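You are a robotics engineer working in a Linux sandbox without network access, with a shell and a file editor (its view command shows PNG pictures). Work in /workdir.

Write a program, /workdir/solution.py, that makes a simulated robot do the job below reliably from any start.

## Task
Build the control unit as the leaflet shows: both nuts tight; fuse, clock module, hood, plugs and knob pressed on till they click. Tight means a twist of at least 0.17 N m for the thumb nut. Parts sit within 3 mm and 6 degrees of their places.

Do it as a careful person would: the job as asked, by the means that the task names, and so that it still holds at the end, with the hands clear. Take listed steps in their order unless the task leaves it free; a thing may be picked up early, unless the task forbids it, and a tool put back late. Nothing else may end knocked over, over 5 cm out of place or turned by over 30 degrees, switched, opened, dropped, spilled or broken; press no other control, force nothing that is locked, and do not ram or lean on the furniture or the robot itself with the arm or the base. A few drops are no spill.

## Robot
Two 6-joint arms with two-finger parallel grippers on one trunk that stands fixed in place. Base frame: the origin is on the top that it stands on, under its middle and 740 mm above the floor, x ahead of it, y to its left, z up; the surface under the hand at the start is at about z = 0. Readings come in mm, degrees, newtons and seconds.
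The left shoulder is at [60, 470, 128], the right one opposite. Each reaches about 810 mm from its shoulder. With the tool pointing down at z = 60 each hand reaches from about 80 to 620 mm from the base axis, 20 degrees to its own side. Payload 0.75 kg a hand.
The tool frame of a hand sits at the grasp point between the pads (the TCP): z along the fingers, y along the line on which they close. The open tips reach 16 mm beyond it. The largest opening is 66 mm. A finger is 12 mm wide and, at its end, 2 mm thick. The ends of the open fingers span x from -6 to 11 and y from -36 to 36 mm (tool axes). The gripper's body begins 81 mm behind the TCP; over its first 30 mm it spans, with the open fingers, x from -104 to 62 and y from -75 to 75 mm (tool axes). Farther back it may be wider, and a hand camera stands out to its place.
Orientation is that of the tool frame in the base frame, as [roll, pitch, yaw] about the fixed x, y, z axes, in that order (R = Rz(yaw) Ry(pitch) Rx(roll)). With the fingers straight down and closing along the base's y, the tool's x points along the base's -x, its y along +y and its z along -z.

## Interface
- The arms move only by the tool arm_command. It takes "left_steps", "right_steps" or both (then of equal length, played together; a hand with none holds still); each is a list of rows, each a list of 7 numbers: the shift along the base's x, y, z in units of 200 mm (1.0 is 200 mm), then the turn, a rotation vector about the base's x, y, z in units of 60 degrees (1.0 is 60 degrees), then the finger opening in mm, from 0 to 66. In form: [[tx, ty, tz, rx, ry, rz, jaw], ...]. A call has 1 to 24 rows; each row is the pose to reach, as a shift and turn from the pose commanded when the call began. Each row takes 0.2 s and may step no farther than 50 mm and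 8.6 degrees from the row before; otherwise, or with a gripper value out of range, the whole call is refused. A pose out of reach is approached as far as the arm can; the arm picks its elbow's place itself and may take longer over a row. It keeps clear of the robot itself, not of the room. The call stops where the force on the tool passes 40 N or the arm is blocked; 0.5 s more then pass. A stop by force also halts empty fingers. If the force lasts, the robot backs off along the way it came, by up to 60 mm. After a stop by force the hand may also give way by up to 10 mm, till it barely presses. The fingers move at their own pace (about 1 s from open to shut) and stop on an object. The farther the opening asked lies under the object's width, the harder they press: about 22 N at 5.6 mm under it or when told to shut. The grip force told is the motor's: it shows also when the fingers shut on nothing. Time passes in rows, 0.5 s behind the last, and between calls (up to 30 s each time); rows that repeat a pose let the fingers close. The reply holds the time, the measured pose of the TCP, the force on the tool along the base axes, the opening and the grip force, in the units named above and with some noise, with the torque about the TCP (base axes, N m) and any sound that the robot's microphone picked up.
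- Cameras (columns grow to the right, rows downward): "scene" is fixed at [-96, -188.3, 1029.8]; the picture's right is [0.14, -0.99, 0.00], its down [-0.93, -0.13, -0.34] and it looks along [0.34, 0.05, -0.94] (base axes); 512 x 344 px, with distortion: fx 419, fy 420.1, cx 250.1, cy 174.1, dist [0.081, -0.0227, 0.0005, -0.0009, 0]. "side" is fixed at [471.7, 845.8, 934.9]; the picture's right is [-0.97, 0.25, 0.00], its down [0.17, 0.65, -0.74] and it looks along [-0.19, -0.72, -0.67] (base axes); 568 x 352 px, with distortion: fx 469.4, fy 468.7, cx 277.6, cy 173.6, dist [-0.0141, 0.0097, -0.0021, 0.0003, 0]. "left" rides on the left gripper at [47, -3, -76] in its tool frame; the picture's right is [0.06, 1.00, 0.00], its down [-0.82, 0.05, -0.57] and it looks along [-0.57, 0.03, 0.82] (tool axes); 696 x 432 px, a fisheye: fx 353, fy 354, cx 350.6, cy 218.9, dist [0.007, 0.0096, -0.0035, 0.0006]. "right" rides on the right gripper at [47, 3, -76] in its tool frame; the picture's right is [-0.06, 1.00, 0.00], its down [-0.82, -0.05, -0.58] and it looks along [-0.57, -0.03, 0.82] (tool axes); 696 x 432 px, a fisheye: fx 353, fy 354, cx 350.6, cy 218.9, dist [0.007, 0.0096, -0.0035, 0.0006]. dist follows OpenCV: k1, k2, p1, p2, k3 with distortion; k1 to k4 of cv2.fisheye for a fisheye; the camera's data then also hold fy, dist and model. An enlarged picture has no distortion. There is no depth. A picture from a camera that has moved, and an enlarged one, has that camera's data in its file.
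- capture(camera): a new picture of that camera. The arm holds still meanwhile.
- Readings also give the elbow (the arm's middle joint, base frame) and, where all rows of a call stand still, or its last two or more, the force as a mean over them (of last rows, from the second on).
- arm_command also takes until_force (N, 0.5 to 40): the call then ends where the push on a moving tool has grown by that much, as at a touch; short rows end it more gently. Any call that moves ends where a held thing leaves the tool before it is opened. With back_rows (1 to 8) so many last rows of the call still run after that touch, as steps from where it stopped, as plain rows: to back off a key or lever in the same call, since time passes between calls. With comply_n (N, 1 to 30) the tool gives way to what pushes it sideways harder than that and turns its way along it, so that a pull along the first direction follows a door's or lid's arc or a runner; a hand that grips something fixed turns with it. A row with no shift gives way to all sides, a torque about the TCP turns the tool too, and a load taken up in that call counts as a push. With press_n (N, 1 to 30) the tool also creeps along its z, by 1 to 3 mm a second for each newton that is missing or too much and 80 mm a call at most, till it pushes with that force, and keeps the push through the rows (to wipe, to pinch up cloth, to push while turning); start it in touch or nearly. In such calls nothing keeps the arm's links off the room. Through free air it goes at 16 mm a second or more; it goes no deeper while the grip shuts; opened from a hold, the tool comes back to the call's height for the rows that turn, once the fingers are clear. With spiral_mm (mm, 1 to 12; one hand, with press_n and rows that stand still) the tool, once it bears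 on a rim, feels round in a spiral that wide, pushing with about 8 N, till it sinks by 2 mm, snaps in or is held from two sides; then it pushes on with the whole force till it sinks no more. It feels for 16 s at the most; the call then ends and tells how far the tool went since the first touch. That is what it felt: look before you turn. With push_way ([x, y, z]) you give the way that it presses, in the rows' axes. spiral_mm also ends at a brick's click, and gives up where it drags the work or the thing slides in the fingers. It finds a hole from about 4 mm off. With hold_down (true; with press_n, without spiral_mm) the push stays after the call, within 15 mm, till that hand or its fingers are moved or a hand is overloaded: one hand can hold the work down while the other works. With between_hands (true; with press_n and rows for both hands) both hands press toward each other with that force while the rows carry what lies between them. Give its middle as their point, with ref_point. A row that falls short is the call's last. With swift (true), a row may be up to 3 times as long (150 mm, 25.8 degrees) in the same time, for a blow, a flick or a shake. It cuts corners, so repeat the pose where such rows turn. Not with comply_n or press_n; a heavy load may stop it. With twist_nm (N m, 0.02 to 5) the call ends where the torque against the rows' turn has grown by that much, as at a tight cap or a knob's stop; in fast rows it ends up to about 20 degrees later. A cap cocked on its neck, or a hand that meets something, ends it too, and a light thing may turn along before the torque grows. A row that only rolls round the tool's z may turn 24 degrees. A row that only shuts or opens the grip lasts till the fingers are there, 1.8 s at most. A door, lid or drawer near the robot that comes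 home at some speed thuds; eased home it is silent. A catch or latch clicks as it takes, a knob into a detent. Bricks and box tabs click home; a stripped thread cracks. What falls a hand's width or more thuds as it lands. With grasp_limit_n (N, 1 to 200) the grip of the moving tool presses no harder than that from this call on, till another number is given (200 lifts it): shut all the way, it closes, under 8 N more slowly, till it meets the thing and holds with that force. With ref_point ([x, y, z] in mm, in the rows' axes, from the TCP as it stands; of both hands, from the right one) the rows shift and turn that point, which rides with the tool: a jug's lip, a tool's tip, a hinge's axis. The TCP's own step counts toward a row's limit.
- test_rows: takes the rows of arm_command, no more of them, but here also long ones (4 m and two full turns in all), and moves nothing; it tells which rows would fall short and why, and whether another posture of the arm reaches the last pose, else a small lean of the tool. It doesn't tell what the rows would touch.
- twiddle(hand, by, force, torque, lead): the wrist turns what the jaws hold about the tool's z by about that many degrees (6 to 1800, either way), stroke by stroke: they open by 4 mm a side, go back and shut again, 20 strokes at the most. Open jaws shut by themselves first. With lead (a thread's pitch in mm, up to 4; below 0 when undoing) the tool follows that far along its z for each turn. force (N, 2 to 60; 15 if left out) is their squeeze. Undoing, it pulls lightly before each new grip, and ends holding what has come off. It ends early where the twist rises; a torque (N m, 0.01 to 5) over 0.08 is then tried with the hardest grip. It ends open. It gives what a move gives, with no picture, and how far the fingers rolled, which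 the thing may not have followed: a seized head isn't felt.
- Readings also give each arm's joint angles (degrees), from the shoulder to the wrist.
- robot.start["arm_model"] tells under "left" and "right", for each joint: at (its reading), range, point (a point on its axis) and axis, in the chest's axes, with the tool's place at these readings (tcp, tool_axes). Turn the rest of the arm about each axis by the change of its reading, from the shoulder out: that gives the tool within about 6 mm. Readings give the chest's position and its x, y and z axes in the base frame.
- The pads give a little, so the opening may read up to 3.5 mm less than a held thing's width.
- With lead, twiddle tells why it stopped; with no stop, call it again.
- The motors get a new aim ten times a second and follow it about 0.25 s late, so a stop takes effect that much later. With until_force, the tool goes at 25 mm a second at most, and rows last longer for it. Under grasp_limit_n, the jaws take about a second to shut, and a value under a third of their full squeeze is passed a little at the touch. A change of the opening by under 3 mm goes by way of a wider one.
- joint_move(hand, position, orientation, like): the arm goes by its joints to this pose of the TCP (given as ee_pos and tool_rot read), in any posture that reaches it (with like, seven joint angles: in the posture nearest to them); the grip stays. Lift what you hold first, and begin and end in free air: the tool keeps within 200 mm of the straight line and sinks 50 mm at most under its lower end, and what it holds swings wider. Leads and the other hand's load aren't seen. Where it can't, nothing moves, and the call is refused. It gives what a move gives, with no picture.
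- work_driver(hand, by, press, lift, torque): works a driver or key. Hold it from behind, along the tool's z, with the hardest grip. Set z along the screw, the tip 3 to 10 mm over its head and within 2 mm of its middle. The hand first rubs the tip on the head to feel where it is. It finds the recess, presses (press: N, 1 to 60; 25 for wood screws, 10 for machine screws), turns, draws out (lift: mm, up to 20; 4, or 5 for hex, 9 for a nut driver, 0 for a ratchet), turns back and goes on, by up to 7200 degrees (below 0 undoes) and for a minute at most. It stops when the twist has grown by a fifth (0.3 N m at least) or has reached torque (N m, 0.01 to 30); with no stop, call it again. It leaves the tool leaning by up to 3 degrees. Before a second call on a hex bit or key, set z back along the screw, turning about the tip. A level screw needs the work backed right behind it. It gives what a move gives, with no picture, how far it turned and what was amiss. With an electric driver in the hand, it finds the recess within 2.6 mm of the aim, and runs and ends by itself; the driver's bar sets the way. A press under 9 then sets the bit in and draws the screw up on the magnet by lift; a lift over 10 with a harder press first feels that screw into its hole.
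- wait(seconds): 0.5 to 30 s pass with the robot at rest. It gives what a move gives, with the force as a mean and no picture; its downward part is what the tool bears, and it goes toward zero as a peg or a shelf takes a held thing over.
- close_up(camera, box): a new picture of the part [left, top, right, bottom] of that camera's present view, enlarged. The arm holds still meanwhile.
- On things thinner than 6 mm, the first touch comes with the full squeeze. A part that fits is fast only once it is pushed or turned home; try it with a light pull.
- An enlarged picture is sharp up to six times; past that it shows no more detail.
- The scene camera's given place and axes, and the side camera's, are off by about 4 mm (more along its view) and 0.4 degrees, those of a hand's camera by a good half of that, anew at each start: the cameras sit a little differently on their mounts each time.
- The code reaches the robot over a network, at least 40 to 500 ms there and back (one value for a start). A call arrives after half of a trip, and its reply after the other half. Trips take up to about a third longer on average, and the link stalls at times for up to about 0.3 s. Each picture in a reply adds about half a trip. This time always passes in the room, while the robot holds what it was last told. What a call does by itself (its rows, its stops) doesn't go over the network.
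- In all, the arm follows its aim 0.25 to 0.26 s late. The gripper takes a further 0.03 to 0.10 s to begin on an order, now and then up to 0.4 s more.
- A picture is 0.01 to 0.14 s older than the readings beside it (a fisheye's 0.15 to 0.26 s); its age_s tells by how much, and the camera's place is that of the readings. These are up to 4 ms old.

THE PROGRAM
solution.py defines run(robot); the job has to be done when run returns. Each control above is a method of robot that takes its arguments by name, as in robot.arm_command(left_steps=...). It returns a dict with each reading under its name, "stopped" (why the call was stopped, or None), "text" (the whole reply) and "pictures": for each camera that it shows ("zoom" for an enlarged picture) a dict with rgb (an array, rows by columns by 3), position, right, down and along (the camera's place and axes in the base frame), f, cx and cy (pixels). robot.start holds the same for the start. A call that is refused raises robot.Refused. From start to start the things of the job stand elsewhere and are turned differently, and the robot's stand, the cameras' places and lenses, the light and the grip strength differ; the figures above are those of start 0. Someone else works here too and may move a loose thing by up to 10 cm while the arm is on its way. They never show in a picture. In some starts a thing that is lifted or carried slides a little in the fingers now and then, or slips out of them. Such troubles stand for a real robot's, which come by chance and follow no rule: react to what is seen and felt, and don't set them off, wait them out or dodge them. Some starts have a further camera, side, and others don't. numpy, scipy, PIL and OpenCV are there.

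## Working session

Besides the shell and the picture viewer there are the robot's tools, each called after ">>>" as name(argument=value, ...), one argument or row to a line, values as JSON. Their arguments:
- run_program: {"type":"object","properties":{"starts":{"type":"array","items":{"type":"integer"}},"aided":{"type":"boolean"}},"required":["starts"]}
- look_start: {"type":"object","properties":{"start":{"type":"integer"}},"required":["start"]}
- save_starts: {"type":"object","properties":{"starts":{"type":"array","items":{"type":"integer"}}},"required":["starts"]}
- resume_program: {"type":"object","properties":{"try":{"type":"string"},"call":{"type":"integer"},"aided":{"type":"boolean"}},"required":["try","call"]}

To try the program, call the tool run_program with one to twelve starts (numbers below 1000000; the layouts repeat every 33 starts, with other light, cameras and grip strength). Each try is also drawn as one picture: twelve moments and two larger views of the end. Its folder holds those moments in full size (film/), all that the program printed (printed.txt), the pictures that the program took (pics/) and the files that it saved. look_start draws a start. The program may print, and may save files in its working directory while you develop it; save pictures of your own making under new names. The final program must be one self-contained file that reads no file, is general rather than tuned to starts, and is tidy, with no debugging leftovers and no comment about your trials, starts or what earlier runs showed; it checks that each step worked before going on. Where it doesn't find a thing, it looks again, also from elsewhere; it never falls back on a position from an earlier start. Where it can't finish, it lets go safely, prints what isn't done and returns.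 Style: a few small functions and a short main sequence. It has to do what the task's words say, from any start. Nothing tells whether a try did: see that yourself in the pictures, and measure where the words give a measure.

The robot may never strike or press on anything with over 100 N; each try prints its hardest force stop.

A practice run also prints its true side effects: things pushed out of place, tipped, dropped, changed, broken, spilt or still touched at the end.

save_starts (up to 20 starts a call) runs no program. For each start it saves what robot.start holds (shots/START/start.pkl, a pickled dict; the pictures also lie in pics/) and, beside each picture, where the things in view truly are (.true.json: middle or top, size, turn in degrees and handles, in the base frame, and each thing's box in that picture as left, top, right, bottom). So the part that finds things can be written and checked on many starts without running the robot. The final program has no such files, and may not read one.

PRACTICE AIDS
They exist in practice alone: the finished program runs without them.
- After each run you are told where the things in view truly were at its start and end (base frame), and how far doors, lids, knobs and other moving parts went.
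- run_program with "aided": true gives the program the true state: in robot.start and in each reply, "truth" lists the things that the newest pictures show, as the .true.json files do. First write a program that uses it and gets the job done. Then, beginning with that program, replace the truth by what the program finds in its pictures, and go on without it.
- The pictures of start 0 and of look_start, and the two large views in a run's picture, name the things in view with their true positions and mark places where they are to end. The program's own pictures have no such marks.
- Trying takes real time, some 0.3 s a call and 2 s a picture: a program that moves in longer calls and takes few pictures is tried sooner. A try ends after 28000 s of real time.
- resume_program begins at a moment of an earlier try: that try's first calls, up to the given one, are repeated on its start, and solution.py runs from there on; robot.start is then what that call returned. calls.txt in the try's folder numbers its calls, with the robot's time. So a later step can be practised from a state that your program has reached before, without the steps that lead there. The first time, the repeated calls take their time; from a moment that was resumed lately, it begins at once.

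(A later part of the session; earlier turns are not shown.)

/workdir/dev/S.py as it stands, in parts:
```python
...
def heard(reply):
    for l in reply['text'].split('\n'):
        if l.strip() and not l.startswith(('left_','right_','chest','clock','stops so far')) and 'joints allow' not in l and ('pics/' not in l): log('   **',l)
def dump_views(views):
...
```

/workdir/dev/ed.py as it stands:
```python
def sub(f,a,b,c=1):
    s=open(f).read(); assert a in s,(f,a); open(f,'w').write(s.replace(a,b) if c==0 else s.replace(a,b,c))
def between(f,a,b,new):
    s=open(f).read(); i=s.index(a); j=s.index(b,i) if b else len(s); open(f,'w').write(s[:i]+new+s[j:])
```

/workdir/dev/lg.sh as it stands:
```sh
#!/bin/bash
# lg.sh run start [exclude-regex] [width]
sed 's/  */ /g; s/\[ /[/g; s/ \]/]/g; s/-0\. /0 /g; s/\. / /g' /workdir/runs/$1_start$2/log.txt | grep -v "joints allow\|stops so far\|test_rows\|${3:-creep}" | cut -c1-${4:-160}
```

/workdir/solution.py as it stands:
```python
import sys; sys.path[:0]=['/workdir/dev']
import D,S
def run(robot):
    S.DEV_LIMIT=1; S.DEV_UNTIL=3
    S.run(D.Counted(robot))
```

>>> run_program(
  starts=[0,5],
)

```text
start 0: the program ran to its end; ended at 361 s after 227 calls; force stops 0; side effects: none; picture: runs/021_start0/film.png
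truly, at the start (base frame, mm): control unit base middle [224.0, -34.0, 36.0], turned 3.0 degrees; supply board middle [337.0, -263.0, 22.0], turned -90.0 degrees; logic board middle [169.0, -340.0, 8.0], turned -81.0 degrees; display board middle [193.0, -207.0, 25.0], turned -19.0 degrees; spacer middle [237.0, 242.0, 11.0], turned 113.0 degrees; spacer middle [323.0, 112.0, 25.0], turned 119.0 degrees; spacer middle [345.0, -30.0, 11.0], turned 7.0 degrees; spacer middle [192.0, 136.0, 11.0], turned 160.0 degrees; thumb nut middle [429.0, 74.0, 21.0], turned 60.0 degrees; thumb nut middle [387.0, -128.0, 7.0], turned 1.0 degrees; blade fuse middle [346.0, -143.0, 3.0], turned 115.0 degrees; clock module middle [91.0, 56.0, 9.0], turned -56.0 degrees; terminal plug middle [436.0, -121.0, 13.0], turned -95.0 degrees; terminal plug middle [352.0, 224.0, 13.0], turned 160.0 degrees; control knob middle [210.0, -126.0, 8.0], turned -96.0 degrees; control unit hood middle [359.0, -429.0, 38.0], turned 33.0 degrees
truly, at the end (base frame, mm): control unit base middle [224.0, -35.0, 36.0], turned 3.0 degrees; supply board middle [223.0, -35.0, 24.0], turned 3.0 degrees; logic board middle [169.0, -340.0, 8.0], turned -81.0 degrees; display board middle [193.0, -207.0, 25.0], turned -19.0 degrees; spacer middle [237.0, 242.0, 11.0], turned 113.0 degrees; spacer middle [323.0, 112.0, 25.0], turned 119.0 degrees; spacer middle [162.0, -36.0, 28.0], turned 56.0 degrees; spacer middle [192.0, 136.0, 11.0], turned 160.0 degrees; thumb nut middle [429.0, 74.0, 21.0], turned 60.0 degrees; thumb nut middle [387.0, -128.0, 7.0], turned 1.0 degrees; blade fuse middle [232.0, -32.0, 28.0], turned 3.0 degrees; clock module middle [91.0, 56.0, 9.0], turned -56.0 degrees; terminal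 plug middle [436.0, -121.0, 13.0], turned -95.0 degrees; terminal plug middle [352.0, 224.0, 13.0], turned 160.0 degrees; control knob middle [210.0, -126.0, 8.0], turned -96.0 degrees; control unit hood middle [359.0, -429.0, 38.0], turned 33.0 degrees
calibration [[ 0.85 -0.33  0.13 -2.13  0.04  1.24 -2.77  1.75  0.51 -0.06  0.03  0.01  0.71  0.91  0.56]
 [ 0.58 -0.19  0.09 -1.01 -1.56  4.29 -2.96 -0.75  3.34  0.11 -0.17 -0.08 -0.71 -0.91 -0.56]] 2794 4516
Not done: spacer, logic board, clock module, spacer, spacer, display board, nut, nut, hood, green plug, orange plug, knob

start 5: the program ran to its end; ended at 326 s after 215 calls; force stops 0; side effects: none; picture: runs/021_start5/film.png
truly, at the start (base frame, mm): control unit base middle [364.0, -66.0, 36.0], turned -172.0 degrees; supply board middle [243.0, -183.0, 9.0], turned 18.0 degrees; logic board middle [393.0, -305.0, 21.0], turned -90.0 degrees; display board middle [144.0, -289.0, 18.0], turned 0.0 degrees; spacer middle [142.0, -19.0, 11.0], turned 8.0 degrees; spacer middle [362.0, -154.0, 11.0], turned 152.0 degrees; spacer middle [269.0, 170.0, 7.0], turned -2.0 degrees; spacer middle [455.0, 198.0, 11.0], turned 92.0 degrees; thumb nut middle [131.0, 116.0, 7.0], turned -150.0 degrees; thumb nut middle [430.0, -172.0, 7.0], turned 84.0 degrees; blade fuse middle [174.0, -50.0, 3.0], turned -113.0 degrees; clock module middle [515.0, 190.0, 9.0], turned 65.0 degrees; terminal plug middle [510.0, 103.0, 13.0], turned -146.0 degrees; terminal plug middle [408.0, 176.0, 10.0], turned -79.0 degrees; control knob middle [324.0, 106.0, 22.0], turned 97.0 degrees; control unit hood middle [292.0, -522.0, 38.0], turned -101.0 degrees
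truly, at the end (base frame, mm): control unit base middle [364.0, -66.0, 36.0], turned -173.0 degrees; supply board middle [364.0, -65.0, 24.0], turned -173.0 degrees; logic board middle [393.0, -305.0, 21.0], turned -90.0 degrees; display board middle [144.0, -289.0, 18.0], turned 0.0 degrees; spacer middle [142.0, -19.0, 11.0], turned 8.0 degrees; spacer middle [426.0, -60.0, 28.0], turned 134.0 degrees; spacer middle [269.0, 170.0, 7.0], turned -2.0 degrees; spacer middle [455.0, 198.0, 11.0], turned 92.0 degrees; thumb nut middle [131.0, 116.0, 7.0], turned -150.0 degrees; thumb nut middle [430.0, -172.0, 7.0], turned 84.0 degrees; blade fuse middle [357.0, -69.0, 28.0], turned -173.0 degrees; clock module middle [515.0, 190.0, 9.0], turned 65.0 degrees; terminal plug middle [510.0, 103.0, 13.0], turned -146.0 degrees; terminal plug middle [408.0, 176.0, 10.0], turned -79.0 degrees; control knob middle [324.0, 106.0, 22.0], turned 97.0 degrees; control unit hood middle [292.0, -522.0, 38.0], turned -101.0 degrees
calibration [[ 0.12  0.19 -0.48  1.07  1.94  3.56 -0.42 -0.99  2.34  0.13 -0.04  0.02  0.01  0.38 -0.65]
 [-0.11 -0.11  0.23  1.78 -1.36  4.29 -3.67  1.2  -0.38 -0.01 -0.06 -0.02 -0.01 -0.38  0.65]] 3453 5500
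Not done: spacer, logic board, clock module, spacer, spacer, display board, nut, nut, hood, green plug, orange plug, knob
```

```bash
cd /workdir && dev/lg.sh 021 0 "creep" | head -70; echo; dev/lg.sh 021 5 "creep\|bear" | head -60
```

```text
 ** taken
 ** taken
 ** taken
 ** taken
 ** taken
 ** taken
 ** taken
 ** taken
 ** taken
 ** taken
 ** taken
 ** taken
 ** taken
 ** taken
 ** taken
 ** taken
 ** taken
 ** taken
survey -0.30 tray:0.44 foam:0.46 rack:0.57 hood:0.68 supp:0.51 logi:0.66 disp:0.49 cloc:0.63 fuse:0.62 nut:0.61 spac:0.61 spac:0.61 gree:0.60 spac:0.55 spac:0.5
 ** 1.43 times; it has an f, cx and cy of its own
 ** 1.51 times; it has an f, cx and cy of its own
examine right [0.2 0.6 0.5 -0.5 0.3 -0.1] tilt 0.56 0.59 [p1]
 ** 0.92 times; it has an f, cx and cy of its own
hover [-0.3 -0.2 -0.1 0 0.2 -0.] 0.74 tilt 0.56 [-35.4 3 20.5] [p2]
shut [0.3 0.7 -0.1 0.1 -0.2 0.1] 21.00 21.80
 ** 1.20 times; it has an f, cx and cy of its own
 ** 0.92 times; it has an f, cx and cy of its own
in hand [-0.1 0.5 0 0 -0.5 0.1] 0.65 21.00 [p3]
track [0.1 0 0.5 0 0 0.1] 0.60 [p4]
guide [0 0 0 0 0 0.] 0.60
 close in 1.04 [0.7 0.5 0.3 0.4 -0.1 -0.1]
 close in 0.59 [-0.3 -0.5 -0.4 0.2 -0.2 -0.1]
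 bear -0.25 [1.0, 0.8, 2.3]
 ** 0.92 times; it has an f, cx and cy of its own
in hand [0 0 0 0.1 0 -0.] 0.63 21.00 [p5]
probe [-0.2 -0.2 52.5 0.3 -0.3 -0.] [4.9 4.2] [1.0, 0.8, 2.3]
 bear 38.06 [1.0, 0.1, 2.0]
 bear 23.77 [0.2, 0.4, 2.7]
 bear 8.98 [1.1, 1.5, 1.7]
 bear -0.22 [-0.5, -1.8, 1.1]
home 0.28 [-0.5, -1.8, 1.1]
 ** 1.45 times; it has an f, cx and cy of its own
 ** 1.39 times; it has an f, cx and cy of its own
track [-0.8 -0.1 0.2 0.1 0.1 0.1] 0.52 [p6]
placed [-0.5 0.2 0.3 0 0 -0.1] 0.67 0.55 [p7]
checkpoint 1 call 101 clock 170.90
 ** 4.72 times; it has an f, cx and cy of its own
 ** 4.67 times; it has an f, cx and cy of its own
examine right [0.1 -0.2 2.2 -5.4 0.3 1.2] tilt 91.74 0.76 0.78 [p8]
 ** 5.36 times; it has an f, cx and cy of its own
hover [-0.5 0.1 0 0 0 -0.5] 0.92 tilt 3.13 [-1.3 13.5 9.6] [p9]
shut [0.3 -0.4 0.1 0 0.1 -0.7] 17.60 18.60
 bear 3.14 [0.6, 3.5, 8.5]
down [-0.3 0.4 1.6 0.2 -0.2 0.1]
 ** 4.42 times; it has an f, cx and cy of its own
 ** 4.81 times; it has an f, cx and cy of its own
examine left [0.1 0.4 -0.3 1.7 -1.4 0.4] tilt 87.94 0.80 0.81 [p10]
 ** 5.00 times; it has an f, cx and cy of its own
hover [0.8 -0.3 0 -0.1 0 -0.3] 0.86 tilt 52.94 [0.1 13.8 21.8] [p11]
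 bear 0.30 [-0.3, 2.6, 7.0]
shut [1.7 -2.4 0.6 -0.6 -0.6 0.8] 18.00 18.70
 ** 1.55 times; it has an f, cx and cy of its own
 ** 5.43 times; it has an f, cx and cy of its own
in hand [-1.1 0 0.3 0.1 -2.8 -0.2] 0.88 18.00 [p12]
track [0.4 0.5 -0.6 0.1 -0.1 -0.1] 0.66 [p13]
guide [0 0 0 0 0 -0.1] 0.67
 close in 0.84 [0.2 0.6 -0.3 -0.3 -0.4 0.5]
 close in 0.92 [0.4 0.4 -0.1 -0.1 -0.1 0.8]
 close in 1.78 [1.3 0.7 -0.2 0 -0.2 0.6]
 close in 0.67 [-0.5 -0.4 0.2 -0.2 0 0.4]

 ** taken
 ** taken
 ** taken
 ** taken
 ** taken
 ** taken
 ** taken
 ** taken
 ** taken
 ** taken
 ** taken
 ** taken
 ** taken
 ** taken
 ** taken
 ** taken
 ** taken
 ** taken
survey -0.24 tray:0.40 foam:0.45 rack:0.50 hood:0.61 supp:0.47 logi:0.44 disp:0.42 cloc:0.65 fuse:0.60 gree:0.57 spac:0.56 spac:0.54 nut:0.53 nut:0.52 knob:0.52
 ** 1.60 times; it has an f, cx and cy of its own
 ** 1.61 times; it has an f, cx and cy of its own
examine right [0.1 -0.2 -0.8 -1.6 0.1 -0.1] tilt 0.90 0.34 [p1]
 ** 1.03 times; it has an f, cx and cy of its own
hover [0.1 0.2 0.1 0.2 -0.3 -0.1] 0.72 tilt 0.90 [-28.6 3 20.5] [p2]
shut [-0.5 -0.7 -0.4 -0.1 0 0.1] 21.00 21.80
 ** 1.28 times; it has an f, cx and cy of its own
 ** 0.91 times; it has an f, cx and cy of its own
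in hand [0.1 0.4 -1.3 -0.5 0 0.1] 0.72 21.00 [p3]
track [0.8 0.4 0.1 0.1 0 -0.2] 0.56 [p4]
guide [0 0 0 0 0 -0.] 0.56
 close in 0.78 [-0.8 0.4 -1.4 -0.6 -0.4 0.1]
 close in 1.94 [-1.2 0.3 -2.4 -0.1 0.2 0.6]
 close in 0.72 [-0.5 0.2 2 0.9 -0.1 0.1]
 ** 0.91 times; it has an f, cx and cy of its own
in hand [0 0.1 -0.1 0.4 0 -0.] 0.71 21.00 [p5]
probe [0.4 -0.4 52.8 1.5 -0.1 -0.1] [3.9 4.6] [1.1, 1.1, 1.0]
home 0.88 [1.3, 1.9, 5.4]
 ** 1.54 times; it has an f, cx and cy of its own
 ** 1.44 times; it has an f, cx and cy of its own
track [-0.1 -0.4 -0.7 0 0 0.3] 0.44 0.24 0.26 0.28 0.27 0.34 0.33 0.13 0.20 [p6]
placed [0.8 -0.1 1.7 0.1 0.5 -0.] 0.49 0.42 [p7]
checkpoint 1 call 111 clock 183.40
 ** 4.72 times; it has an f, cx and cy of its own
 ** 4.63 times; it has an f, cx and cy of its own
examine right [-1.1 0.4 -1.6 0.6 2.1 -0.9] tilt 86.88 0.69 0.69 [p8]
 ** 4.98 times; it has an f, cx and cy of its own
hover [1 -0.2 0 0 0 0.5] 0.87 tilt 3.12 [0 14.4 18.6] [p9]
shut [-0.2 0.4 1.2 0.1 0.4 0.5] 18.00 18.70
down [0.2 0.2 -1.1 0.1 0 -0.1]
 ** 4.74 times; it has an f, cx and cy of its own
 ** 4.61 times; it has an f, cx and cy of its own
examine right [-0.4 -0.6 -0.1 1.5 2.8 -0.4] tilt 87.30 0.80 0.80 [p10]
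 ** 5.52 times; it has an f, cx and cy of its own
hover [-0.3 0 0 0 0 0.3] 0.85 tilt 32.33 [0.1 11.6 24.] [p11]
shut [0.8 1.7 0.9 0 -0.8 0.2] 18.00 18.70
 ** 0.80 times; it has an f, cx and cy of its own
 ** 2.79 times; it has an f, cx and cy of its own
in hand [1.3 0.7 0.1 0 0.9 -0.2] 0.77 17.70 [p12]
track [0.4 -0.9 1.4 0 -0.1 -0.6] 0.56 [p13]
guide [0 0 0.1 0 0 -0.1] 0.57
```

```bash
cd /workdir && python3 - <<'E'
import sys; sys.path[:0]=['/workdir/dev']
from ed import *
sub('/workdir/dev/S.py',"and ('pics/' not in l)","and ('pics/' not in l) and 'taken' not in l and 'times; it has' not in l")
E
sed -i 's/S.DEV_UNTIL=3/S.DEV_UNTIL=15/' solution.py; cat solution.py; free -m; du -sh runs; df -h /workdir | tail -1
```

```text
import sys; sys.path[:0]=['/workdir/dev']
import D,S
def run(robot):
    S.DEV_LIMIT=1; S.DEV_UNTIL=15
    S.run(D.Counted(robot))
               total        used        free      shared  buff/cache   available
Mem:            3987         340        3503          13         366        3646
Swap:              0           0           0
1.6G	runs
/dev/vda        252G  3.3G   78G   5% /
```

>>> run_program(
  starts=[0,1,2,3,4,5,6,7,9,11],
)

```text
start 0: the program ran to its end; ended at 1828 s after 1218 calls; force stops 0; side effects: none; picture: runs/022_start0/film.png
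truly, at the start (base frame, mm): control unit base middle [224.0, -34.0, 36.0], turned 3.0 degrees; supply board middle [337.0, -263.0, 22.0], turned -90.0 degrees; logic board middle [169.0, -340.0, 8.0], turned -81.0 degrees; display board middle [193.0, -207.0, 25.0], turned -19.0 degrees; spacer middle [237.0, 242.0, 11.0], turned 113.0 degrees; spacer middle [323.0, 112.0, 25.0], turned 119.0 degrees; spacer middle [345.0, -30.0, 11.0], turned 7.0 degrees; spacer middle [192.0, 136.0, 11.0], turned 160.0 degrees; thumb nut middle [429.0, 74.0, 21.0], turned 60.0 degrees; thumb nut middle [387.0, -128.0, 7.0], turned 1.0 degrees; blade fuse middle [346.0, -143.0, 3.0], turned 115.0 degrees; clock module middle [91.0, 56.0, 9.0], turned -56.0 degrees; terminal plug middle [436.0, -121.0, 13.0], turned -95.0 degrees; terminal plug middle [352.0, 224.0, 13.0], turned 160.0 degrees; control knob middle [210.0, -126.0, 8.0], turned -96.0 degrees; control unit hood middle [359.0, -429.0, 38.0], turned 33.0 degrees
truly, at the end (base frame, mm): control unit base middle [230.0, -25.0, 36.0], turned -37.0 degrees; supply board middle [230.0, -25.0, 24.0], turned -37.0 degrees; logic board middle [229.0, -25.0, 47.0], turned -37.0 degrees; display board middle [229.0, -26.0, 78.0], turned -37.0 degrees; spacer middle [281.0, -61.0, 51.0], turned -8.0 degrees; spacer middle [182.0, 14.0, 51.0], turned 46.0 degrees; spacer middle [182.0, 15.0, 28.0], turned -29.0 degrees; spacer middle [281.0, -60.0, 28.0], turned 102.0 degrees; thumb nut middle [281.0, -60.0, 70.0], turned -54.0 degrees; thumb nut middle [182.0, 14.0, 70.0], turned -67.0 degrees; blade fuse middle [238.0, -27.0, 28.0], turned -37.0 degrees; clock module middle [235.0, -25.0, 51.0], turned -37.0 degrees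; terminal plug middle [226.0, -6.0, 85.0], turned -37.0 degrees; terminal plug middle [253.0, -26.0, 86.0], turned 144.0 degrees; control knob middle [238.0, -46.0, 92.0], turned -120.0 degrees; control unit hood middle [230.0, -25.0, 45.0], turned -37.0 degrees
calibration [[ 0.81 -0.36  0.08 -2.06  0.06  1.23 -2.95  1.76  0.97 -0.05  0.02  0.01  0.68  0.92  0.9 ]
 [ 0.55 -0.17  0.12 -1.03 -1.61  4.29 -2.2  -0.59  2.62  0.08 -0.19 -0.1  -0.68 -0.92 -0.9 ]] 2729 4430
nut: the nut does not get tight
The control unit is built.

start 1: the program ran to its end; ended at 1348 s after 826 calls; force stops 1, the hardest at 66 N; side effects: none; picture: runs/022_start1/film.png
truly, at the start (base frame, mm): control unit base middle [113.0, -42.0, 36.0], turned 98.0 degrees; supply board middle [158.0, -283.0, 9.0], turned -105.0 degrees; logic board middle [420.0, -290.0, 21.0], turned 72.0 degrees; display board middle [247.0, -293.0, 29.0], turned -94.0 degrees; spacer middle [353.0, -139.0, 11.0], turned 176.0 degrees; spacer middle [318.0, -195.0, 11.0], turned -123.0 degrees; spacer middle [418.0, 179.0, 11.0], turned 150.0 degrees; spacer middle [307.0, -212.0, 7.0], turned 174.0 degrees; thumb nut middle [234.0, -102.0, 7.0], turned -156.0 degrees; thumb nut middle [219.0, 91.0, 21.0], turned 101.0 degrees; blade fuse middle [318.0, 172.0, 3.0], turned -27.0 degrees; clock module middle [544.0, 195.0, 9.0], turned 65.0 degrees; terminal plug middle [119.0, 105.0, 13.0], turned -74.0 degrees; terminal plug middle [350.0, -94.0, 13.0], turned 16.0 degrees; control knob middle [457.0, -103.0, 8.0], turned 71.0 degrees; control unit hood middle [309.0, -532.0, 38.0], turned 114.0 degrees
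truly, at the end (base frame, mm): control unit base middle [118.0, -42.0, 36.0], turned 96.0 degrees; supply board middle [118.0, -43.0, 24.0], turned 96.0 degrees; logic board middle [118.0, -43.0, 47.0], turned 96.0 degrees; display board middle [118.0, -42.0, 78.0], turned 96.0 degrees; spacer middle [108.0, 19.0, 28.0], turned -136.0 degrees; spacer middle [108.0, 19.0, 51.0], turned -101.0 degrees; spacer middle [121.0, -104.0, 51.0], turned 78.0 degrees; spacer middle [121.0, -105.0, 28.0], turned -119.0 degrees; thumb nut middle [121.0, -104.0, 70.0], turned -175.0 degrees; thumb nut middle [219.0, 91.0, 21.0], turned 101.0 degrees; blade fuse middle [114.0, -35.0, 28.0], turned -84.0 degrees; clock module middle [115.0, -39.0, 51.0], turned 96.0 degrees; terminal plug middle [119.0, 105.0, 13.0], turned -74.0 degrees; terminal plug middle [350.0, -94.0, 13.0], turned 16.0 degrees; control knob middle [457.0, -103.0, 8.0], turned 71.0 degrees; control unit hood middle [309.0, -532.0, 38.0], turned 114.0 degrees
calibration [[-0.42  0.44 -0.76  0.32 -0.18  0.84  0.16 -2.85 -0.55  0.11 -0.03  0.02 -0.56  0.48 -0.82]
 [-0.7   0.09  0.24  1.39  0.3   1.07 -1.44  0.38 -2.5   0.07 -0.12 -0.08  0.56 -0.48  0.82]] 2263 3756
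fuse: there is no way to grasp the fuse
spacer: the left arm was stopped: stopped in row 2 (left hand): the force on the tool passed its limit at 66 N (the readings are from after the stop); the commanded pose is now the measured one
nut: there is no way to grasp the nut
nut: there is no way to grasp the nut
Not done: nut, hood, green plug, orange plug, knob

start 2: the program ran to its end; ended at 1994 s after 1185 calls; force stops 0; side effects: none; picture: runs/022_start2/film.png
truly, at the start (base frame, mm): control unit base middle [387.0, -97.0, 36.0], turned 5.0 degrees; supply board middle [315.0, -255.0, 22.0], turned -90.0 degrees; logic board middle [440.0, -227.0, 16.0], turned -93.0 degrees; display board middle [202.0, -263.0, 24.0], turned -34.0 degrees; spacer middle [442.0, -29.0, 11.0], turned 161.0 degrees; spacer middle [278.0, 236.0, 11.0], turned 142.0 degrees; spacer middle [459.0, 194.0, 11.0], turned 42.0 degrees; spacer middle [179.0, -61.0, 11.0], turned -99.0 degrees; thumb nut middle [371.0, 13.0, 7.0], turned -9.0 degrees; thumb nut middle [452.0, 30.0, 7.0], turned -111.0 degrees; blade fuse middle [178.0, 9.0, 3.0], turned -153.0 degrees; clock module middle [297.0, 33.0, 9.0], turned 19.0 degrees; terminal plug middle [131.0, 16.0, 13.0], turned -103.0 degrees; terminal plug middle [317.0, 225.0, 13.0], turned -33.0 degrees; control knob middle [241.0, 19.0, 8.0], turned -105.0 degrees; control unit hood middle [293.0, -454.0, 38.0], turned 52.0 degrees
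truly, at the end (base frame, mm): control unit base middle [438.0, -36.0, 36.0], turned -81.0 degrees; supply board middle [439.0, -35.0, 24.0], turned -81.0 degrees; logic board middle [438.0, -35.0, 47.0], turned -81.0 degrees; display board middle [438.0, -36.0, 78.0], turned -81.0 degrees; spacer middle [431.0, 26.0, 28.0], turned 67.0 degrees; spacer middle [451.0, -96.0, 51.0], turned -12.0 degrees; spacer middle [432.0, 26.0, 51.0], turned -82.0 degrees; spacer middle [451.0, -97.0, 28.0], turned 160.0 degrees; thumb nut middle [432.0, 26.0, 70.0], turned -150.0 degrees; thumb nut middle [451.0, -96.0, 70.0], turned 133.0 degrees; blade fuse middle [443.0, -43.0, 27.0], turned 99.0 degrees; terminal plug middle [450.0, -19.0, 85.0], turned 99.0 degrees; terminal plug middle [455.0, -52.0, 85.0], turned -81.0 degrees; control knob middle [431.0, -57.0, 92.0], turned -107.0 degrees; control unit hood middle [438.0, -36.0, 45.0], turned -81.0 degrees; buzzer middle [295.0, 285.0, 16.0], turned 0.0 degrees
calibration [[-0.83  0.44 -0.43  2.58  0.03  0.35 -2.61  3.64  0.69  0.15 -0.27 -0.22 -0.22 -1.28  0.34]
 [ 0.4  -0.03 -0.02 -1.34 -0.23 -2.37 -1.11 -0.61 -1.28 -0.11  0.16  0.1   0.22  1.28 -0.34]] 2994 4606
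spacer: the spacer is not where it was
nut: the unit is not where it was
hood: the unit is not where it was
The control unit is built.

start 3: the program ran to its end; ended at 589 s after 341 calls; force stops 0; side effects: none; picture: runs/022_start3/film.png
truly, at the start (base frame, mm): control unit base middle [260.0, -43.0, 36.0], turned -88.0 degrees; supply board middle [171.0, -299.0, 18.0], turned -174.0 degrees; logic board middle [377.0, -63.0, 8.0], turned -71.0 degrees; display board middle [97.0, -160.0, 16.0], turned -95.0 degrees; spacer middle [153.0, 102.0, 11.0], turned 30.0 degrees; spacer middle [273.0, 73.0, 25.0], turned 95.0 degrees; spacer middle [460.0, 250.0, 11.0], turned -97.0 degrees; spacer middle [292.0, -158.0, 11.0], turned -126.0 degrees; thumb nut middle [502.0, 216.0, 7.0], turned -116.0 degrees; thumb nut middle [158.0, -11.0, 7.0], turned -10.0 degrees; blade fuse middle [466.0, 23.0, 3.0], turned -106.0 degrees; clock module middle [409.0, 89.0, 17.0], turned -90.0 degrees; terminal plug middle [487.0, 165.0, 13.0], turned -171.0 degrees; terminal plug middle [333.0, 40.0, 13.0], turned -180.0 degrees; control knob middle [182.0, 192.0, 8.0], turned 138.0 degrees; control unit hood middle [266.0, -463.0, 38.0], turned 137.0 degrees
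truly, at the end (base frame, mm): control unit base middle [261.0, -44.0, 36.0], turned -88.0 degrees; supply board middle [261.0, -43.0, 24.0], turned -88.0 degrees; logic board middle [261.0, -44.0, 47.0], turned -88.0 degrees; display board middle [97.0, -160.0, 16.0], turned -95.0 degrees; spacer middle [153.0, 102.0, 11.0], turned 30.0 degrees; spacer middle [261.0, 19.0, 28.0], turned 84.0 degrees; spacer middle [460.0, 250.0, 11.0], turned -97.0 degrees; spacer middle [265.0, -106.0, 28.0], turned -129.0 degrees; thumb nut middle [502.0, 216.0, 7.0], turned -116.0 degrees; thumb nut middle [158.0, -11.0, 7.0], turned -10.0 degrees; clock module middle [409.0, 89.0, 17.0], turned -90.0 degrees; terminal plug middle [487.0, 165.0, 13.0], turned -171.0 degrees; terminal plug middle [333.0, 40.0, 13.0], turned -180.0 degrees; control knob middle [182.0, 192.0, 8.0], turned 138.0 degrees; control unit hood middle [266.0, -463.0, 38.0], turned 137.0 degrees; buzzer middle [295.0, 285.0, 16.0], turned 0.0 degrees
calibration [[ 0.49  0.14 -0.43 -2.66 -2.05 -2.29 -1.18  2.26  0.33  0.18  0.06  0.   -0.35  2.09 -0.41]
 [-1.19  0.08 -0.01  2.83 -1.21 -6.51 -0.92  2.56  1.08  0.3  -0.09 -0.15  0.35 -2.09  0.41]] 3030 5194
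logic board: the logic board is not home
logic board: the unit is not to be seen
Not done: logic board, clock module, spacer, spacer, display board, nut, nut, hood, green plug, orange plug, knob

start 4: the program ran to its end; ended at 659 s after 422 calls; force stops 0; side effects: none; picture: runs/022_start4/film.png
truly, at the start (base frame, mm): control unit base middle [264.0, -51.0, 36.0], turned -98.0 degrees; supply board middle [226.0, -240.0, 22.0], turned -88.0 degrees; logic board middle [304.0, -238.0, 21.0], turned -88.0 degrees; display board middle [56.0, -252.0, 23.0], turned 156.0 degrees; spacer middle [193.0, 269.0, 11.0], turned -74.0 degrees; spacer middle [389.0, 255.0, 23.0], turned -94.0 degrees; spacer middle [197.0, 189.0, 7.0], turned -92.0 degrees; spacer middle [335.0, 49.0, 11.0], turned 21.0 degrees; thumb nut middle [103.0, 100.0, 7.0], turned 169.0 degrees; thumb nut middle [364.0, -87.0, 7.0], turned -92.0 degrees; blade fuse middle [156.0, 33.0, 3.0], turned 70.0 degrees; clock module middle [291.0, 54.0, 7.0], turned 180.0 degrees; terminal plug middle [98.0, -61.0, 13.0], turned 79.0 degrees; terminal plug middle [382.0, 11.0, 13.0], turned 173.0 degrees; control knob middle [170.0, -171.0, 11.0], turned 142.0 degrees; control unit hood middle [315.0, -434.0, 38.0], turned 109.0 degrees
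truly, at the end (base frame, mm): control unit base middle [264.0, -50.0, 36.0], turned -98.0 degrees; supply board middle [264.0, -49.0, 24.0], turned -98.0 degrees; logic board middle [264.0, -50.0, 47.0], turned -98.0 degrees; display board middle [56.0, -252.0, 23.0], turned 156.0 degrees; spacer middle [193.0, 269.0, 11.0], turned -74.0 degrees; spacer middle [389.0, 255.0, 23.0], turned -94.0 degrees; spacer middle [258.0, -112.0, 28.0], turned -163.0 degrees; spacer middle [276.0, 12.0, 28.0], turned 9.0 degrees; thumb nut middle [103.0, 100.0, 7.0], turned 169.0 degrees; thumb nut middle [364.0, -87.0, 7.0], turned -92.0 degrees; blade fuse middle [266.0, -57.0, 29.0], turned 82.0 degrees; clock module middle [291.0, 54.0, 7.0], turned 180.0 degrees; terminal plug middle [98.0, -61.0, 13.0], turned 79.0 degrees; terminal plug middle [382.0, 11.0, 13.0], turned 173.0 degrees; control knob middle [170.0, -171.0, 11.0], turned 142.0 degrees; control unit hood middle [315.0, -434.0, 38.0], turned 109.0 degrees
calibration [[ 0.62 -0.03 -0.13 -1.4   2.5  -0.89 -0.28  1.61  1.3   0.07 -0.11 -0.1   0.86  0.94  0.64]
 [ 1.12 -0.19 -0.05 -2.46  0.36  2.29  1.92 -0.17 -2.51  0.17  0.03  0.04 -0.86 -0.94 -0.64]] 2430 3979
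fuse: the fingers missed the fuse
logic board: the logic board is not home
logic board: the unit is not to be seen
Not done: logic board, clock module, spacer, spacer, display board, nut, nut, hood, green plug, orange plug, knob

start 5: the program ran to its end; ended at 392 s after 226 calls; force stops 0; side effects: none; picture: runs/022_start5/film.png
truly, at the start (base frame, mm): control unit base middle [364.0, -66.0, 36.0], turned -172.0 degrees; supply board middle [243.0, -183.0, 9.0], turned 18.0 degrees; logic board middle [393.0, -305.0, 21.0], turned -90.0 degrees; display board middle [144.0, -289.0, 18.0], turned 0.0 degrees; spacer middle [142.0, -19.0, 11.0], turned 8.0 degrees; spacer middle [362.0, -154.0, 11.0], turned 152.0 degrees; spacer middle [269.0, 170.0, 7.0], turned -2.0 degrees; spacer middle [455.0, 198.0, 11.0], turned 92.0 degrees; thumb nut middle [131.0, 116.0, 7.0], turned -150.0 degrees; thumb nut middle [430.0, -172.0, 7.0], turned 84.0 degrees; blade fuse middle [174.0, -50.0, 3.0], turned -113.0 degrees; clock module middle [515.0, 190.0, 9.0], turned 65.0 degrees; terminal plug middle [510.0, 103.0, 13.0], turned -146.0 degrees; terminal plug middle [408.0, 176.0, 10.0], turned -79.0 degrees; control knob middle [324.0, 106.0, 22.0], turned 97.0 degrees; control unit hood middle [292.0, -522.0, 38.0], turned -101.0 degrees
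truly, at the end (base frame, mm): control unit base middle [363.0, -66.0, 36.0], turned -173.0 degrees; supply board middle [363.0, -66.0, 24.0], turned -173.0 degrees; logic board middle [393.0, -305.0, 21.0], turned -90.0 degrees; display board middle [144.0, -289.0, 18.0], turned 0.0 degrees; spacer middle [122.0, 8.0, 11.0], turned 116.0 degrees; spacer middle [362.0, -154.0, 11.0], turned 152.0 degrees; spacer middle [269.0, 170.0, 7.0], turned -2.0 degrees; spacer middle [455.0, 198.0, 11.0], turned 92.0 degrees; thumb nut middle [131.0, 116.0, 7.0], turned -150.0 degrees; thumb nut middle [430.0, -172.0, 7.0], turned 84.0 degrees; blade fuse middle [356.0, -70.0, 28.0], turned -173.0 degrees; clock module middle [515.0, 190.0, 9.0], turned 65.0 degrees; terminal plug middle [510.0, 103.0, 13.0], turned -146.0 degrees; terminal plug middle [408.0, 176.0, 10.0], turned -79.0 degrees; control knob middle [324.0, 106.0, 22.0], turned 97.0 degrees; control unit hood middle [292.0, -522.0, 38.0], turned -101.0 degrees
calibration [[ 0.04  0.17 -0.48  1.12  1.94  3.53 -0.76 -1.06  2.38  0.18 -0.05  0.   -0.02  0.47 -0.34]
 [-0.09 -0.22  0.36  1.76 -1.41  4.35 -3.48  1.26 -0.82 -0.   -0.06 -0.02  0.02 -0.47  0.34]] 3265 5295
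fuse: the fingers missed the fuse
fuse: the fuse is not home
Not done: fuse, spacer, spacer, logic board, clock module, spacer, spacer, display board, nut, nut, hood, green plug, orange plug, knob

start 6: the program ran to its end; ended at 1900 s after 1187 calls; force stops 0; side effects: none; picture: runs/022_start6/film.png
truly, at the start (base frame, mm): control unit base middle [244.0, -42.0, 36.0], turned -83.0 degrees; supply board middle [158.0, -187.0, 16.0], turned 175.0 degrees; logic board middle [345.0, -315.0, 18.0], turned 11.0 degrees; display board middle [340.0, -50.0, 16.0], turned -86.0 degrees; spacer middle [154.0, 89.0, 11.0], turned 2.0 degrees; spacer middle [412.0, 85.0, 11.0], turned 45.0 degrees; spacer middle [169.0, 128.0, 7.0], turned 96.0 degrees; spacer middle [369.0, -156.0, 11.0], turned 85.0 degrees; thumb nut middle [207.0, 170.0, 21.0], turned 123.0 degrees; thumb nut middle [159.0, -125.0, 7.0], turned -20.0 degrees; blade fuse middle [302.0, 69.0, 3.0], turned -163.0 degrees; clock module middle [414.0, -51.0, 9.0], turned -7.0 degrees; terminal plug middle [461.0, 68.0, 13.0], turned 140.0 degrees; terminal plug middle [400.0, 16.0, 13.0], turned 136.0 degrees; control knob middle [155.0, 23.0, 8.0], turned 177.0 degrees; control unit hood middle [231.0, -498.0, 38.0], turned 64.0 degrees
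truly, at the end (base frame, mm): control unit base middle [259.0, -60.0, 36.0], turned -121.0 degrees; supply board middle [259.0, -60.0, 24.0], turned -121.0 degrees; logic board middle [260.0, -60.0, 47.0], turned -121.0 degrees; display board middle [259.0, -60.0, 78.0], turned -121.0 degrees; spacer middle [294.0, -8.0, 28.0], turned -9.0 degrees; spacer middle [231.0, -114.0, 51.0], turned 45.0 degrees; spacer middle [294.0, -8.0, 51.0], turned 20.0 degrees; spacer middle [231.0, -114.0, 28.0], turned 55.0 degrees; thumb nut middle [230.0, -114.0, 70.0], turned 104.0 degrees; thumb nut middle [294.0, -8.0, 70.0], turned -163.0 degrees; blade fuse middle [258.0, -68.0, 29.0], turned 59.0 degrees; clock module middle [260.0, -65.0, 51.0], turned 59.0 degrees; terminal plug middle [279.0, -54.0, 85.0], turned 58.0 degrees; terminal plug middle [261.0, -83.0, 85.0], turned 59.0 degrees; control knob middle [240.0, -71.0, 92.0], turned 143.0 degrees; control unit hood middle [259.0, -60.0, 45.0], turned -121.0 degrees
calibration [[-0.66 -0.03  0.15  2.73  0.7   1.85 -1.31  1.74 -2.78  0.09  0.1   0.07 -0.49  0.38  0.  ]
 [-0.32 -0.01 -0.35  2.02  0.57  0.43 -2.14  0.07  2.71 -0.03  0.07  0.05  0.49 -0.38 -0.  ]] 3021 4701
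display board: the right arm was stopped: stopped in row 5 (right hand): the held thing left the tool; the commanded pose is now the measured one
nut: the unit is not where it was
The control unit is built.

start 7: the program ran to its end; ended at 1668 s after 1095 calls; force stops 0; side effects: none; picture: runs/022_start7/film.png
truly, at the start (base frame, mm): control unit base middle [292.0, -48.0, 36.0], turned 90.0 degrees; supply board middle [92.0, -253.0, 9.0], turned 154.0 degrees; logic board middle [410.0, -342.0, 16.0], turned 94.0 degrees; display board middle [152.0, -43.0, 16.0], turned 58.0 degrees; spacer middle [159.0, 158.0, 11.0], turned 81.0 degrees; spacer middle [431.0, 44.0, 11.0], turned -54.0 degrees; spacer middle [198.0, 259.0, 7.0], turned -178.0 degrees; spacer middle [321.0, 107.0, 25.0], turned -136.0 degrees; thumb nut middle [495.0, 198.0, 7.0], turned -76.0 degrees; thumb nut middle [244.0, -204.0, 15.0], turned 156.0 degrees; blade fuse middle [414.0, -70.0, 3.0], turned 48.0 degrees; clock module middle [377.0, -127.0, 9.0], turned -168.0 degrees; terminal plug middle [95.0, 172.0, 13.0], turned -170.0 degrees; terminal plug middle [388.0, 25.0, 13.0], turned -92.0 degrees; control knob middle [187.0, 131.0, 11.0], turned -98.0 degrees; control unit hood middle [275.0, -441.0, 38.0], turned 94.0 degrees
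truly, at the end (base frame, mm): control unit base middle [274.0, -26.0, 36.0], turned 46.0 degrees; supply board middle [273.0, -26.0, 24.0], turned 46.0 degrees; logic board middle [273.0, -26.0, 47.0], turned 46.0 degrees; display board middle [273.0, -26.0, 78.0], turned 46.0 degrees; spacer middle [228.0, -69.0, 51.0], turned 58.0 degrees; spacer middle [314.0, 21.0, 28.0], turned -90.0 degrees; spacer middle [314.0, 21.0, 51.0], turned 125.0 degrees; spacer middle [229.0, -68.0, 28.0], turned 136.0 degrees; thumb nut middle [314.0, 21.0, 70.0], turned -160.0 degrees; thumb nut middle [228.0, -68.0, 70.0], turned 67.0 degrees; blade fuse middle [277.0, -18.0, 27.0], turned 46.0 degrees; clock module middle [274.0, -20.0, 51.0], turned -134.0 degrees; terminal plug middle [95.0, 172.0, 13.0], turned -170.0 degrees; terminal plug middle [388.0, 25.0, 13.0], turned -92.0 degrees; control knob middle [187.0, 131.0, 11.0], turned -98.0 degrees; control unit hood middle [273.0, -26.0, 46.0], turned 46.0 degrees
calibration [[ 0.68  0.01  0.09 -2.03  2.31  1.06  2.55  1.51 -0.82  0.09 -0.05 -0.05 -0.32  2.4  -0.41]
 [-1.33  0.12  0.4   4.77  0.97 -0.28  1.45  3.97  1.95  0.24 -0.02 -0.06  0.32 -2.4   0.41]] 2706 4632
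spacer: the spacer jams
nut: the unit is not where it was
hood: the unit is not where it was
hood: the unit is not to be seen
Not done: hood, green plug, orange plug, knob

start 9: the program ran to its end; ended at 1611 s after 1000 calls; force stops 0; side effects: none; picture: runs/022_start9/film.png
truly, at the start (base frame, mm): control unit base middle [262.0, -72.0, 36.0], turned 152.0 degrees; supply board middle [182.0, -259.0, 22.0], turned -114.0 degrees; logic board middle [291.0, -238.0, 20.0], turned -107.0 degrees; display board middle [55.0, -222.0, 25.0], turned 115.0 degrees; spacer middle [440.0, 54.0, 11.0], turned 31.0 degrees; spacer middle [235.0, 194.0, 25.0], turned -111.0 degrees; spacer middle [250.0, 56.0, 11.0], turned 25.0 degrees; spacer middle [142.0, -66.0, 11.0], turned -85.0 degrees; thumb nut middle [396.0, -7.0, 7.0], turned -57.0 degrees; thumb nut middle [365.0, 228.0, 7.0], turned -176.0 degrees; blade fuse middle [301.0, 28.0, 3.0], turned -50.0 degrees; clock module middle [151.0, 38.0, 9.0], turned 85.0 degrees; terminal plug middle [423.0, 231.0, 7.0], turned -140.0 degrees; terminal plug middle [170.0, 168.0, 13.0], turned 158.0 degrees; control knob middle [174.0, 115.0, 8.0], turned -116.0 degrees; control unit hood middle [443.0, -492.0, 38.0], turned -92.0 degrees
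truly, at the end (base frame, mm): control unit base middle [255.0, -96.0, 36.0], turned 136.0 degrees; supply board middle [255.0, -97.0, 24.0], turned 136.0 degrees; logic board middle [255.0, -97.0, 47.0], turned 136.0 degrees; display board middle [255.0, -97.0, 78.0], turned 136.0 degrees; spacer middle [297.0, -141.0, 51.0], turned 55.0 degrees; spacer middle [208.0, -55.0, 51.0], turned 170.0 degrees; spacer middle [209.0, -56.0, 28.0], turned -22.0 degrees; spacer middle [298.0, -142.0, 28.0], turned -133.0 degrees; thumb nut middle [297.0, -142.0, 70.0], turned -136.0 degrees; thumb nut middle [209.0, -55.0, 70.0], turned 65.0 degrees; blade fuse middle [248.0, -94.0, 28.0], turned -44.0 degrees; clock module middle [250.0, -96.0, 52.0], turned 136.0 degrees; terminal plug middle [256.0, -117.0, 85.0], turned 136.0 degrees; terminal plug middle [232.0, -93.0, 85.0], turned 135.0 degrees; control knob middle [249.0, -76.0, 92.0], turned -162.0 degrees; control unit hood middle [255.0, -96.0, 45.0], turned 136.0 degrees
calibration [[-0.6   0.01 -0.34  1.3   0.3  -0.58  0.07 -1.83 -5.27  0.07  0.12  0.09 -0.42 -0.4  -0.16]
 [-0.25 -0.07 -0.04  0.06  1.04  3.29  0.05  0.31 -0.24 -0.05 -0.09 -0.04  0.42  0.4   0.16]] 2686 3912
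spacer: the spacer is not where it was
The control unit is built.

start 11: the program ran to its end; ended at 938 s after 516 calls; force stops 0; side effects: none; picture: runs/022_start11/film.png
truly, at the start (base frame, mm): control unit base middle [244.0, -46.0, 36.0], turned -94.0 degrees; supply board middle [146.0, -253.0, 9.0], turned 94.0 degrees; logic board middle [384.0, -203.0, 21.0], turned 92.0 degrees; display board middle [140.0, 9.0, 16.0], turned -115.0 degrees; spacer middle [480.0, 204.0, 11.0], turned 35.0 degrees; spacer middle [457.0, 116.0, 11.0], turned 95.0 degrees; spacer middle [323.0, -123.0, 11.0], turned 176.0 degrees; spacer middle [169.0, -111.0, 11.0], turned -150.0 degrees; thumb nut middle [141.0, 171.0, 7.0], turned 170.0 degrees; thumb nut middle [366.0, 239.0, 7.0], turned -73.0 degrees; blade fuse middle [419.0, 221.0, 3.0], turned 150.0 degrees; clock module middle [467.0, -211.0, 9.0], turned -141.0 degrees; terminal plug middle [349.0, -30.0, 13.0], turned 96.0 degrees; terminal plug middle [545.0, 240.0, 13.0], turned -24.0 degrees; control knob middle [397.0, -19.0, 8.0], turned -51.0 degrees; control unit hood middle [344.0, -459.0, 38.0], turned 163.0 degrees
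truly, at the end (base frame, mm): control unit base middle [244.0, -45.0, 36.0], turned -93.0 degrees; supply board middle [244.0, -46.0, 24.0], turned -93.0 degrees; logic board middle [244.0, -45.0, 47.0], turned -93.0 degrees; display board middle [244.0, -45.0, 78.0], turned -93.0 degrees; spacer middle [243.0, -107.0, 51.0], turned 27.0 degrees; spacer middle [251.0, 17.0, 51.0], turned 90.0 degrees; spacer middle [243.0, -108.0, 28.0], turned -167.0 degrees; spacer middle [251.0, 17.0, 28.0], turned -119.0 degrees; thumb nut middle [141.0, 171.0, 7.0], turned 170.0 degrees; thumb nut middle [366.0, 239.0, 7.0], turned -73.0 degrees; clock module middle [247.0, -49.0, 51.0], turned -93.0 degrees; terminal plug middle [349.0, -30.0, 13.0], turned 96.0 degrees; terminal plug middle [545.0, 240.0, 13.0], turned -24.0 degrees; control knob middle [397.0, -19.0, 8.0], turned -51.0 degrees; control unit hood middle [344.0, -459.0, 38.0], turned 163.0 degrees; buzzer middle [295.0, 285.0, 16.0], turned 0.0 degrees
calibration [[-0.37  0.24 -0.18  1.76 -0.38 -0.85 -0.79  1.81  2.25  0.02 -0.38 -0.29  0.2  -0.76  0.52]
 [ 0.78  0.3  -0.44 -1.72 -1.1   0.14 -1.69 -1.43 -2.22  0.05 -0.27 -0.18 -0.2   0.76 -0.52]] 2225 3933
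display board: the display board is not home
display board: the unit is not to be seen
Not done: display board, nut, nut, hood, green plug, orange plug, knob
```

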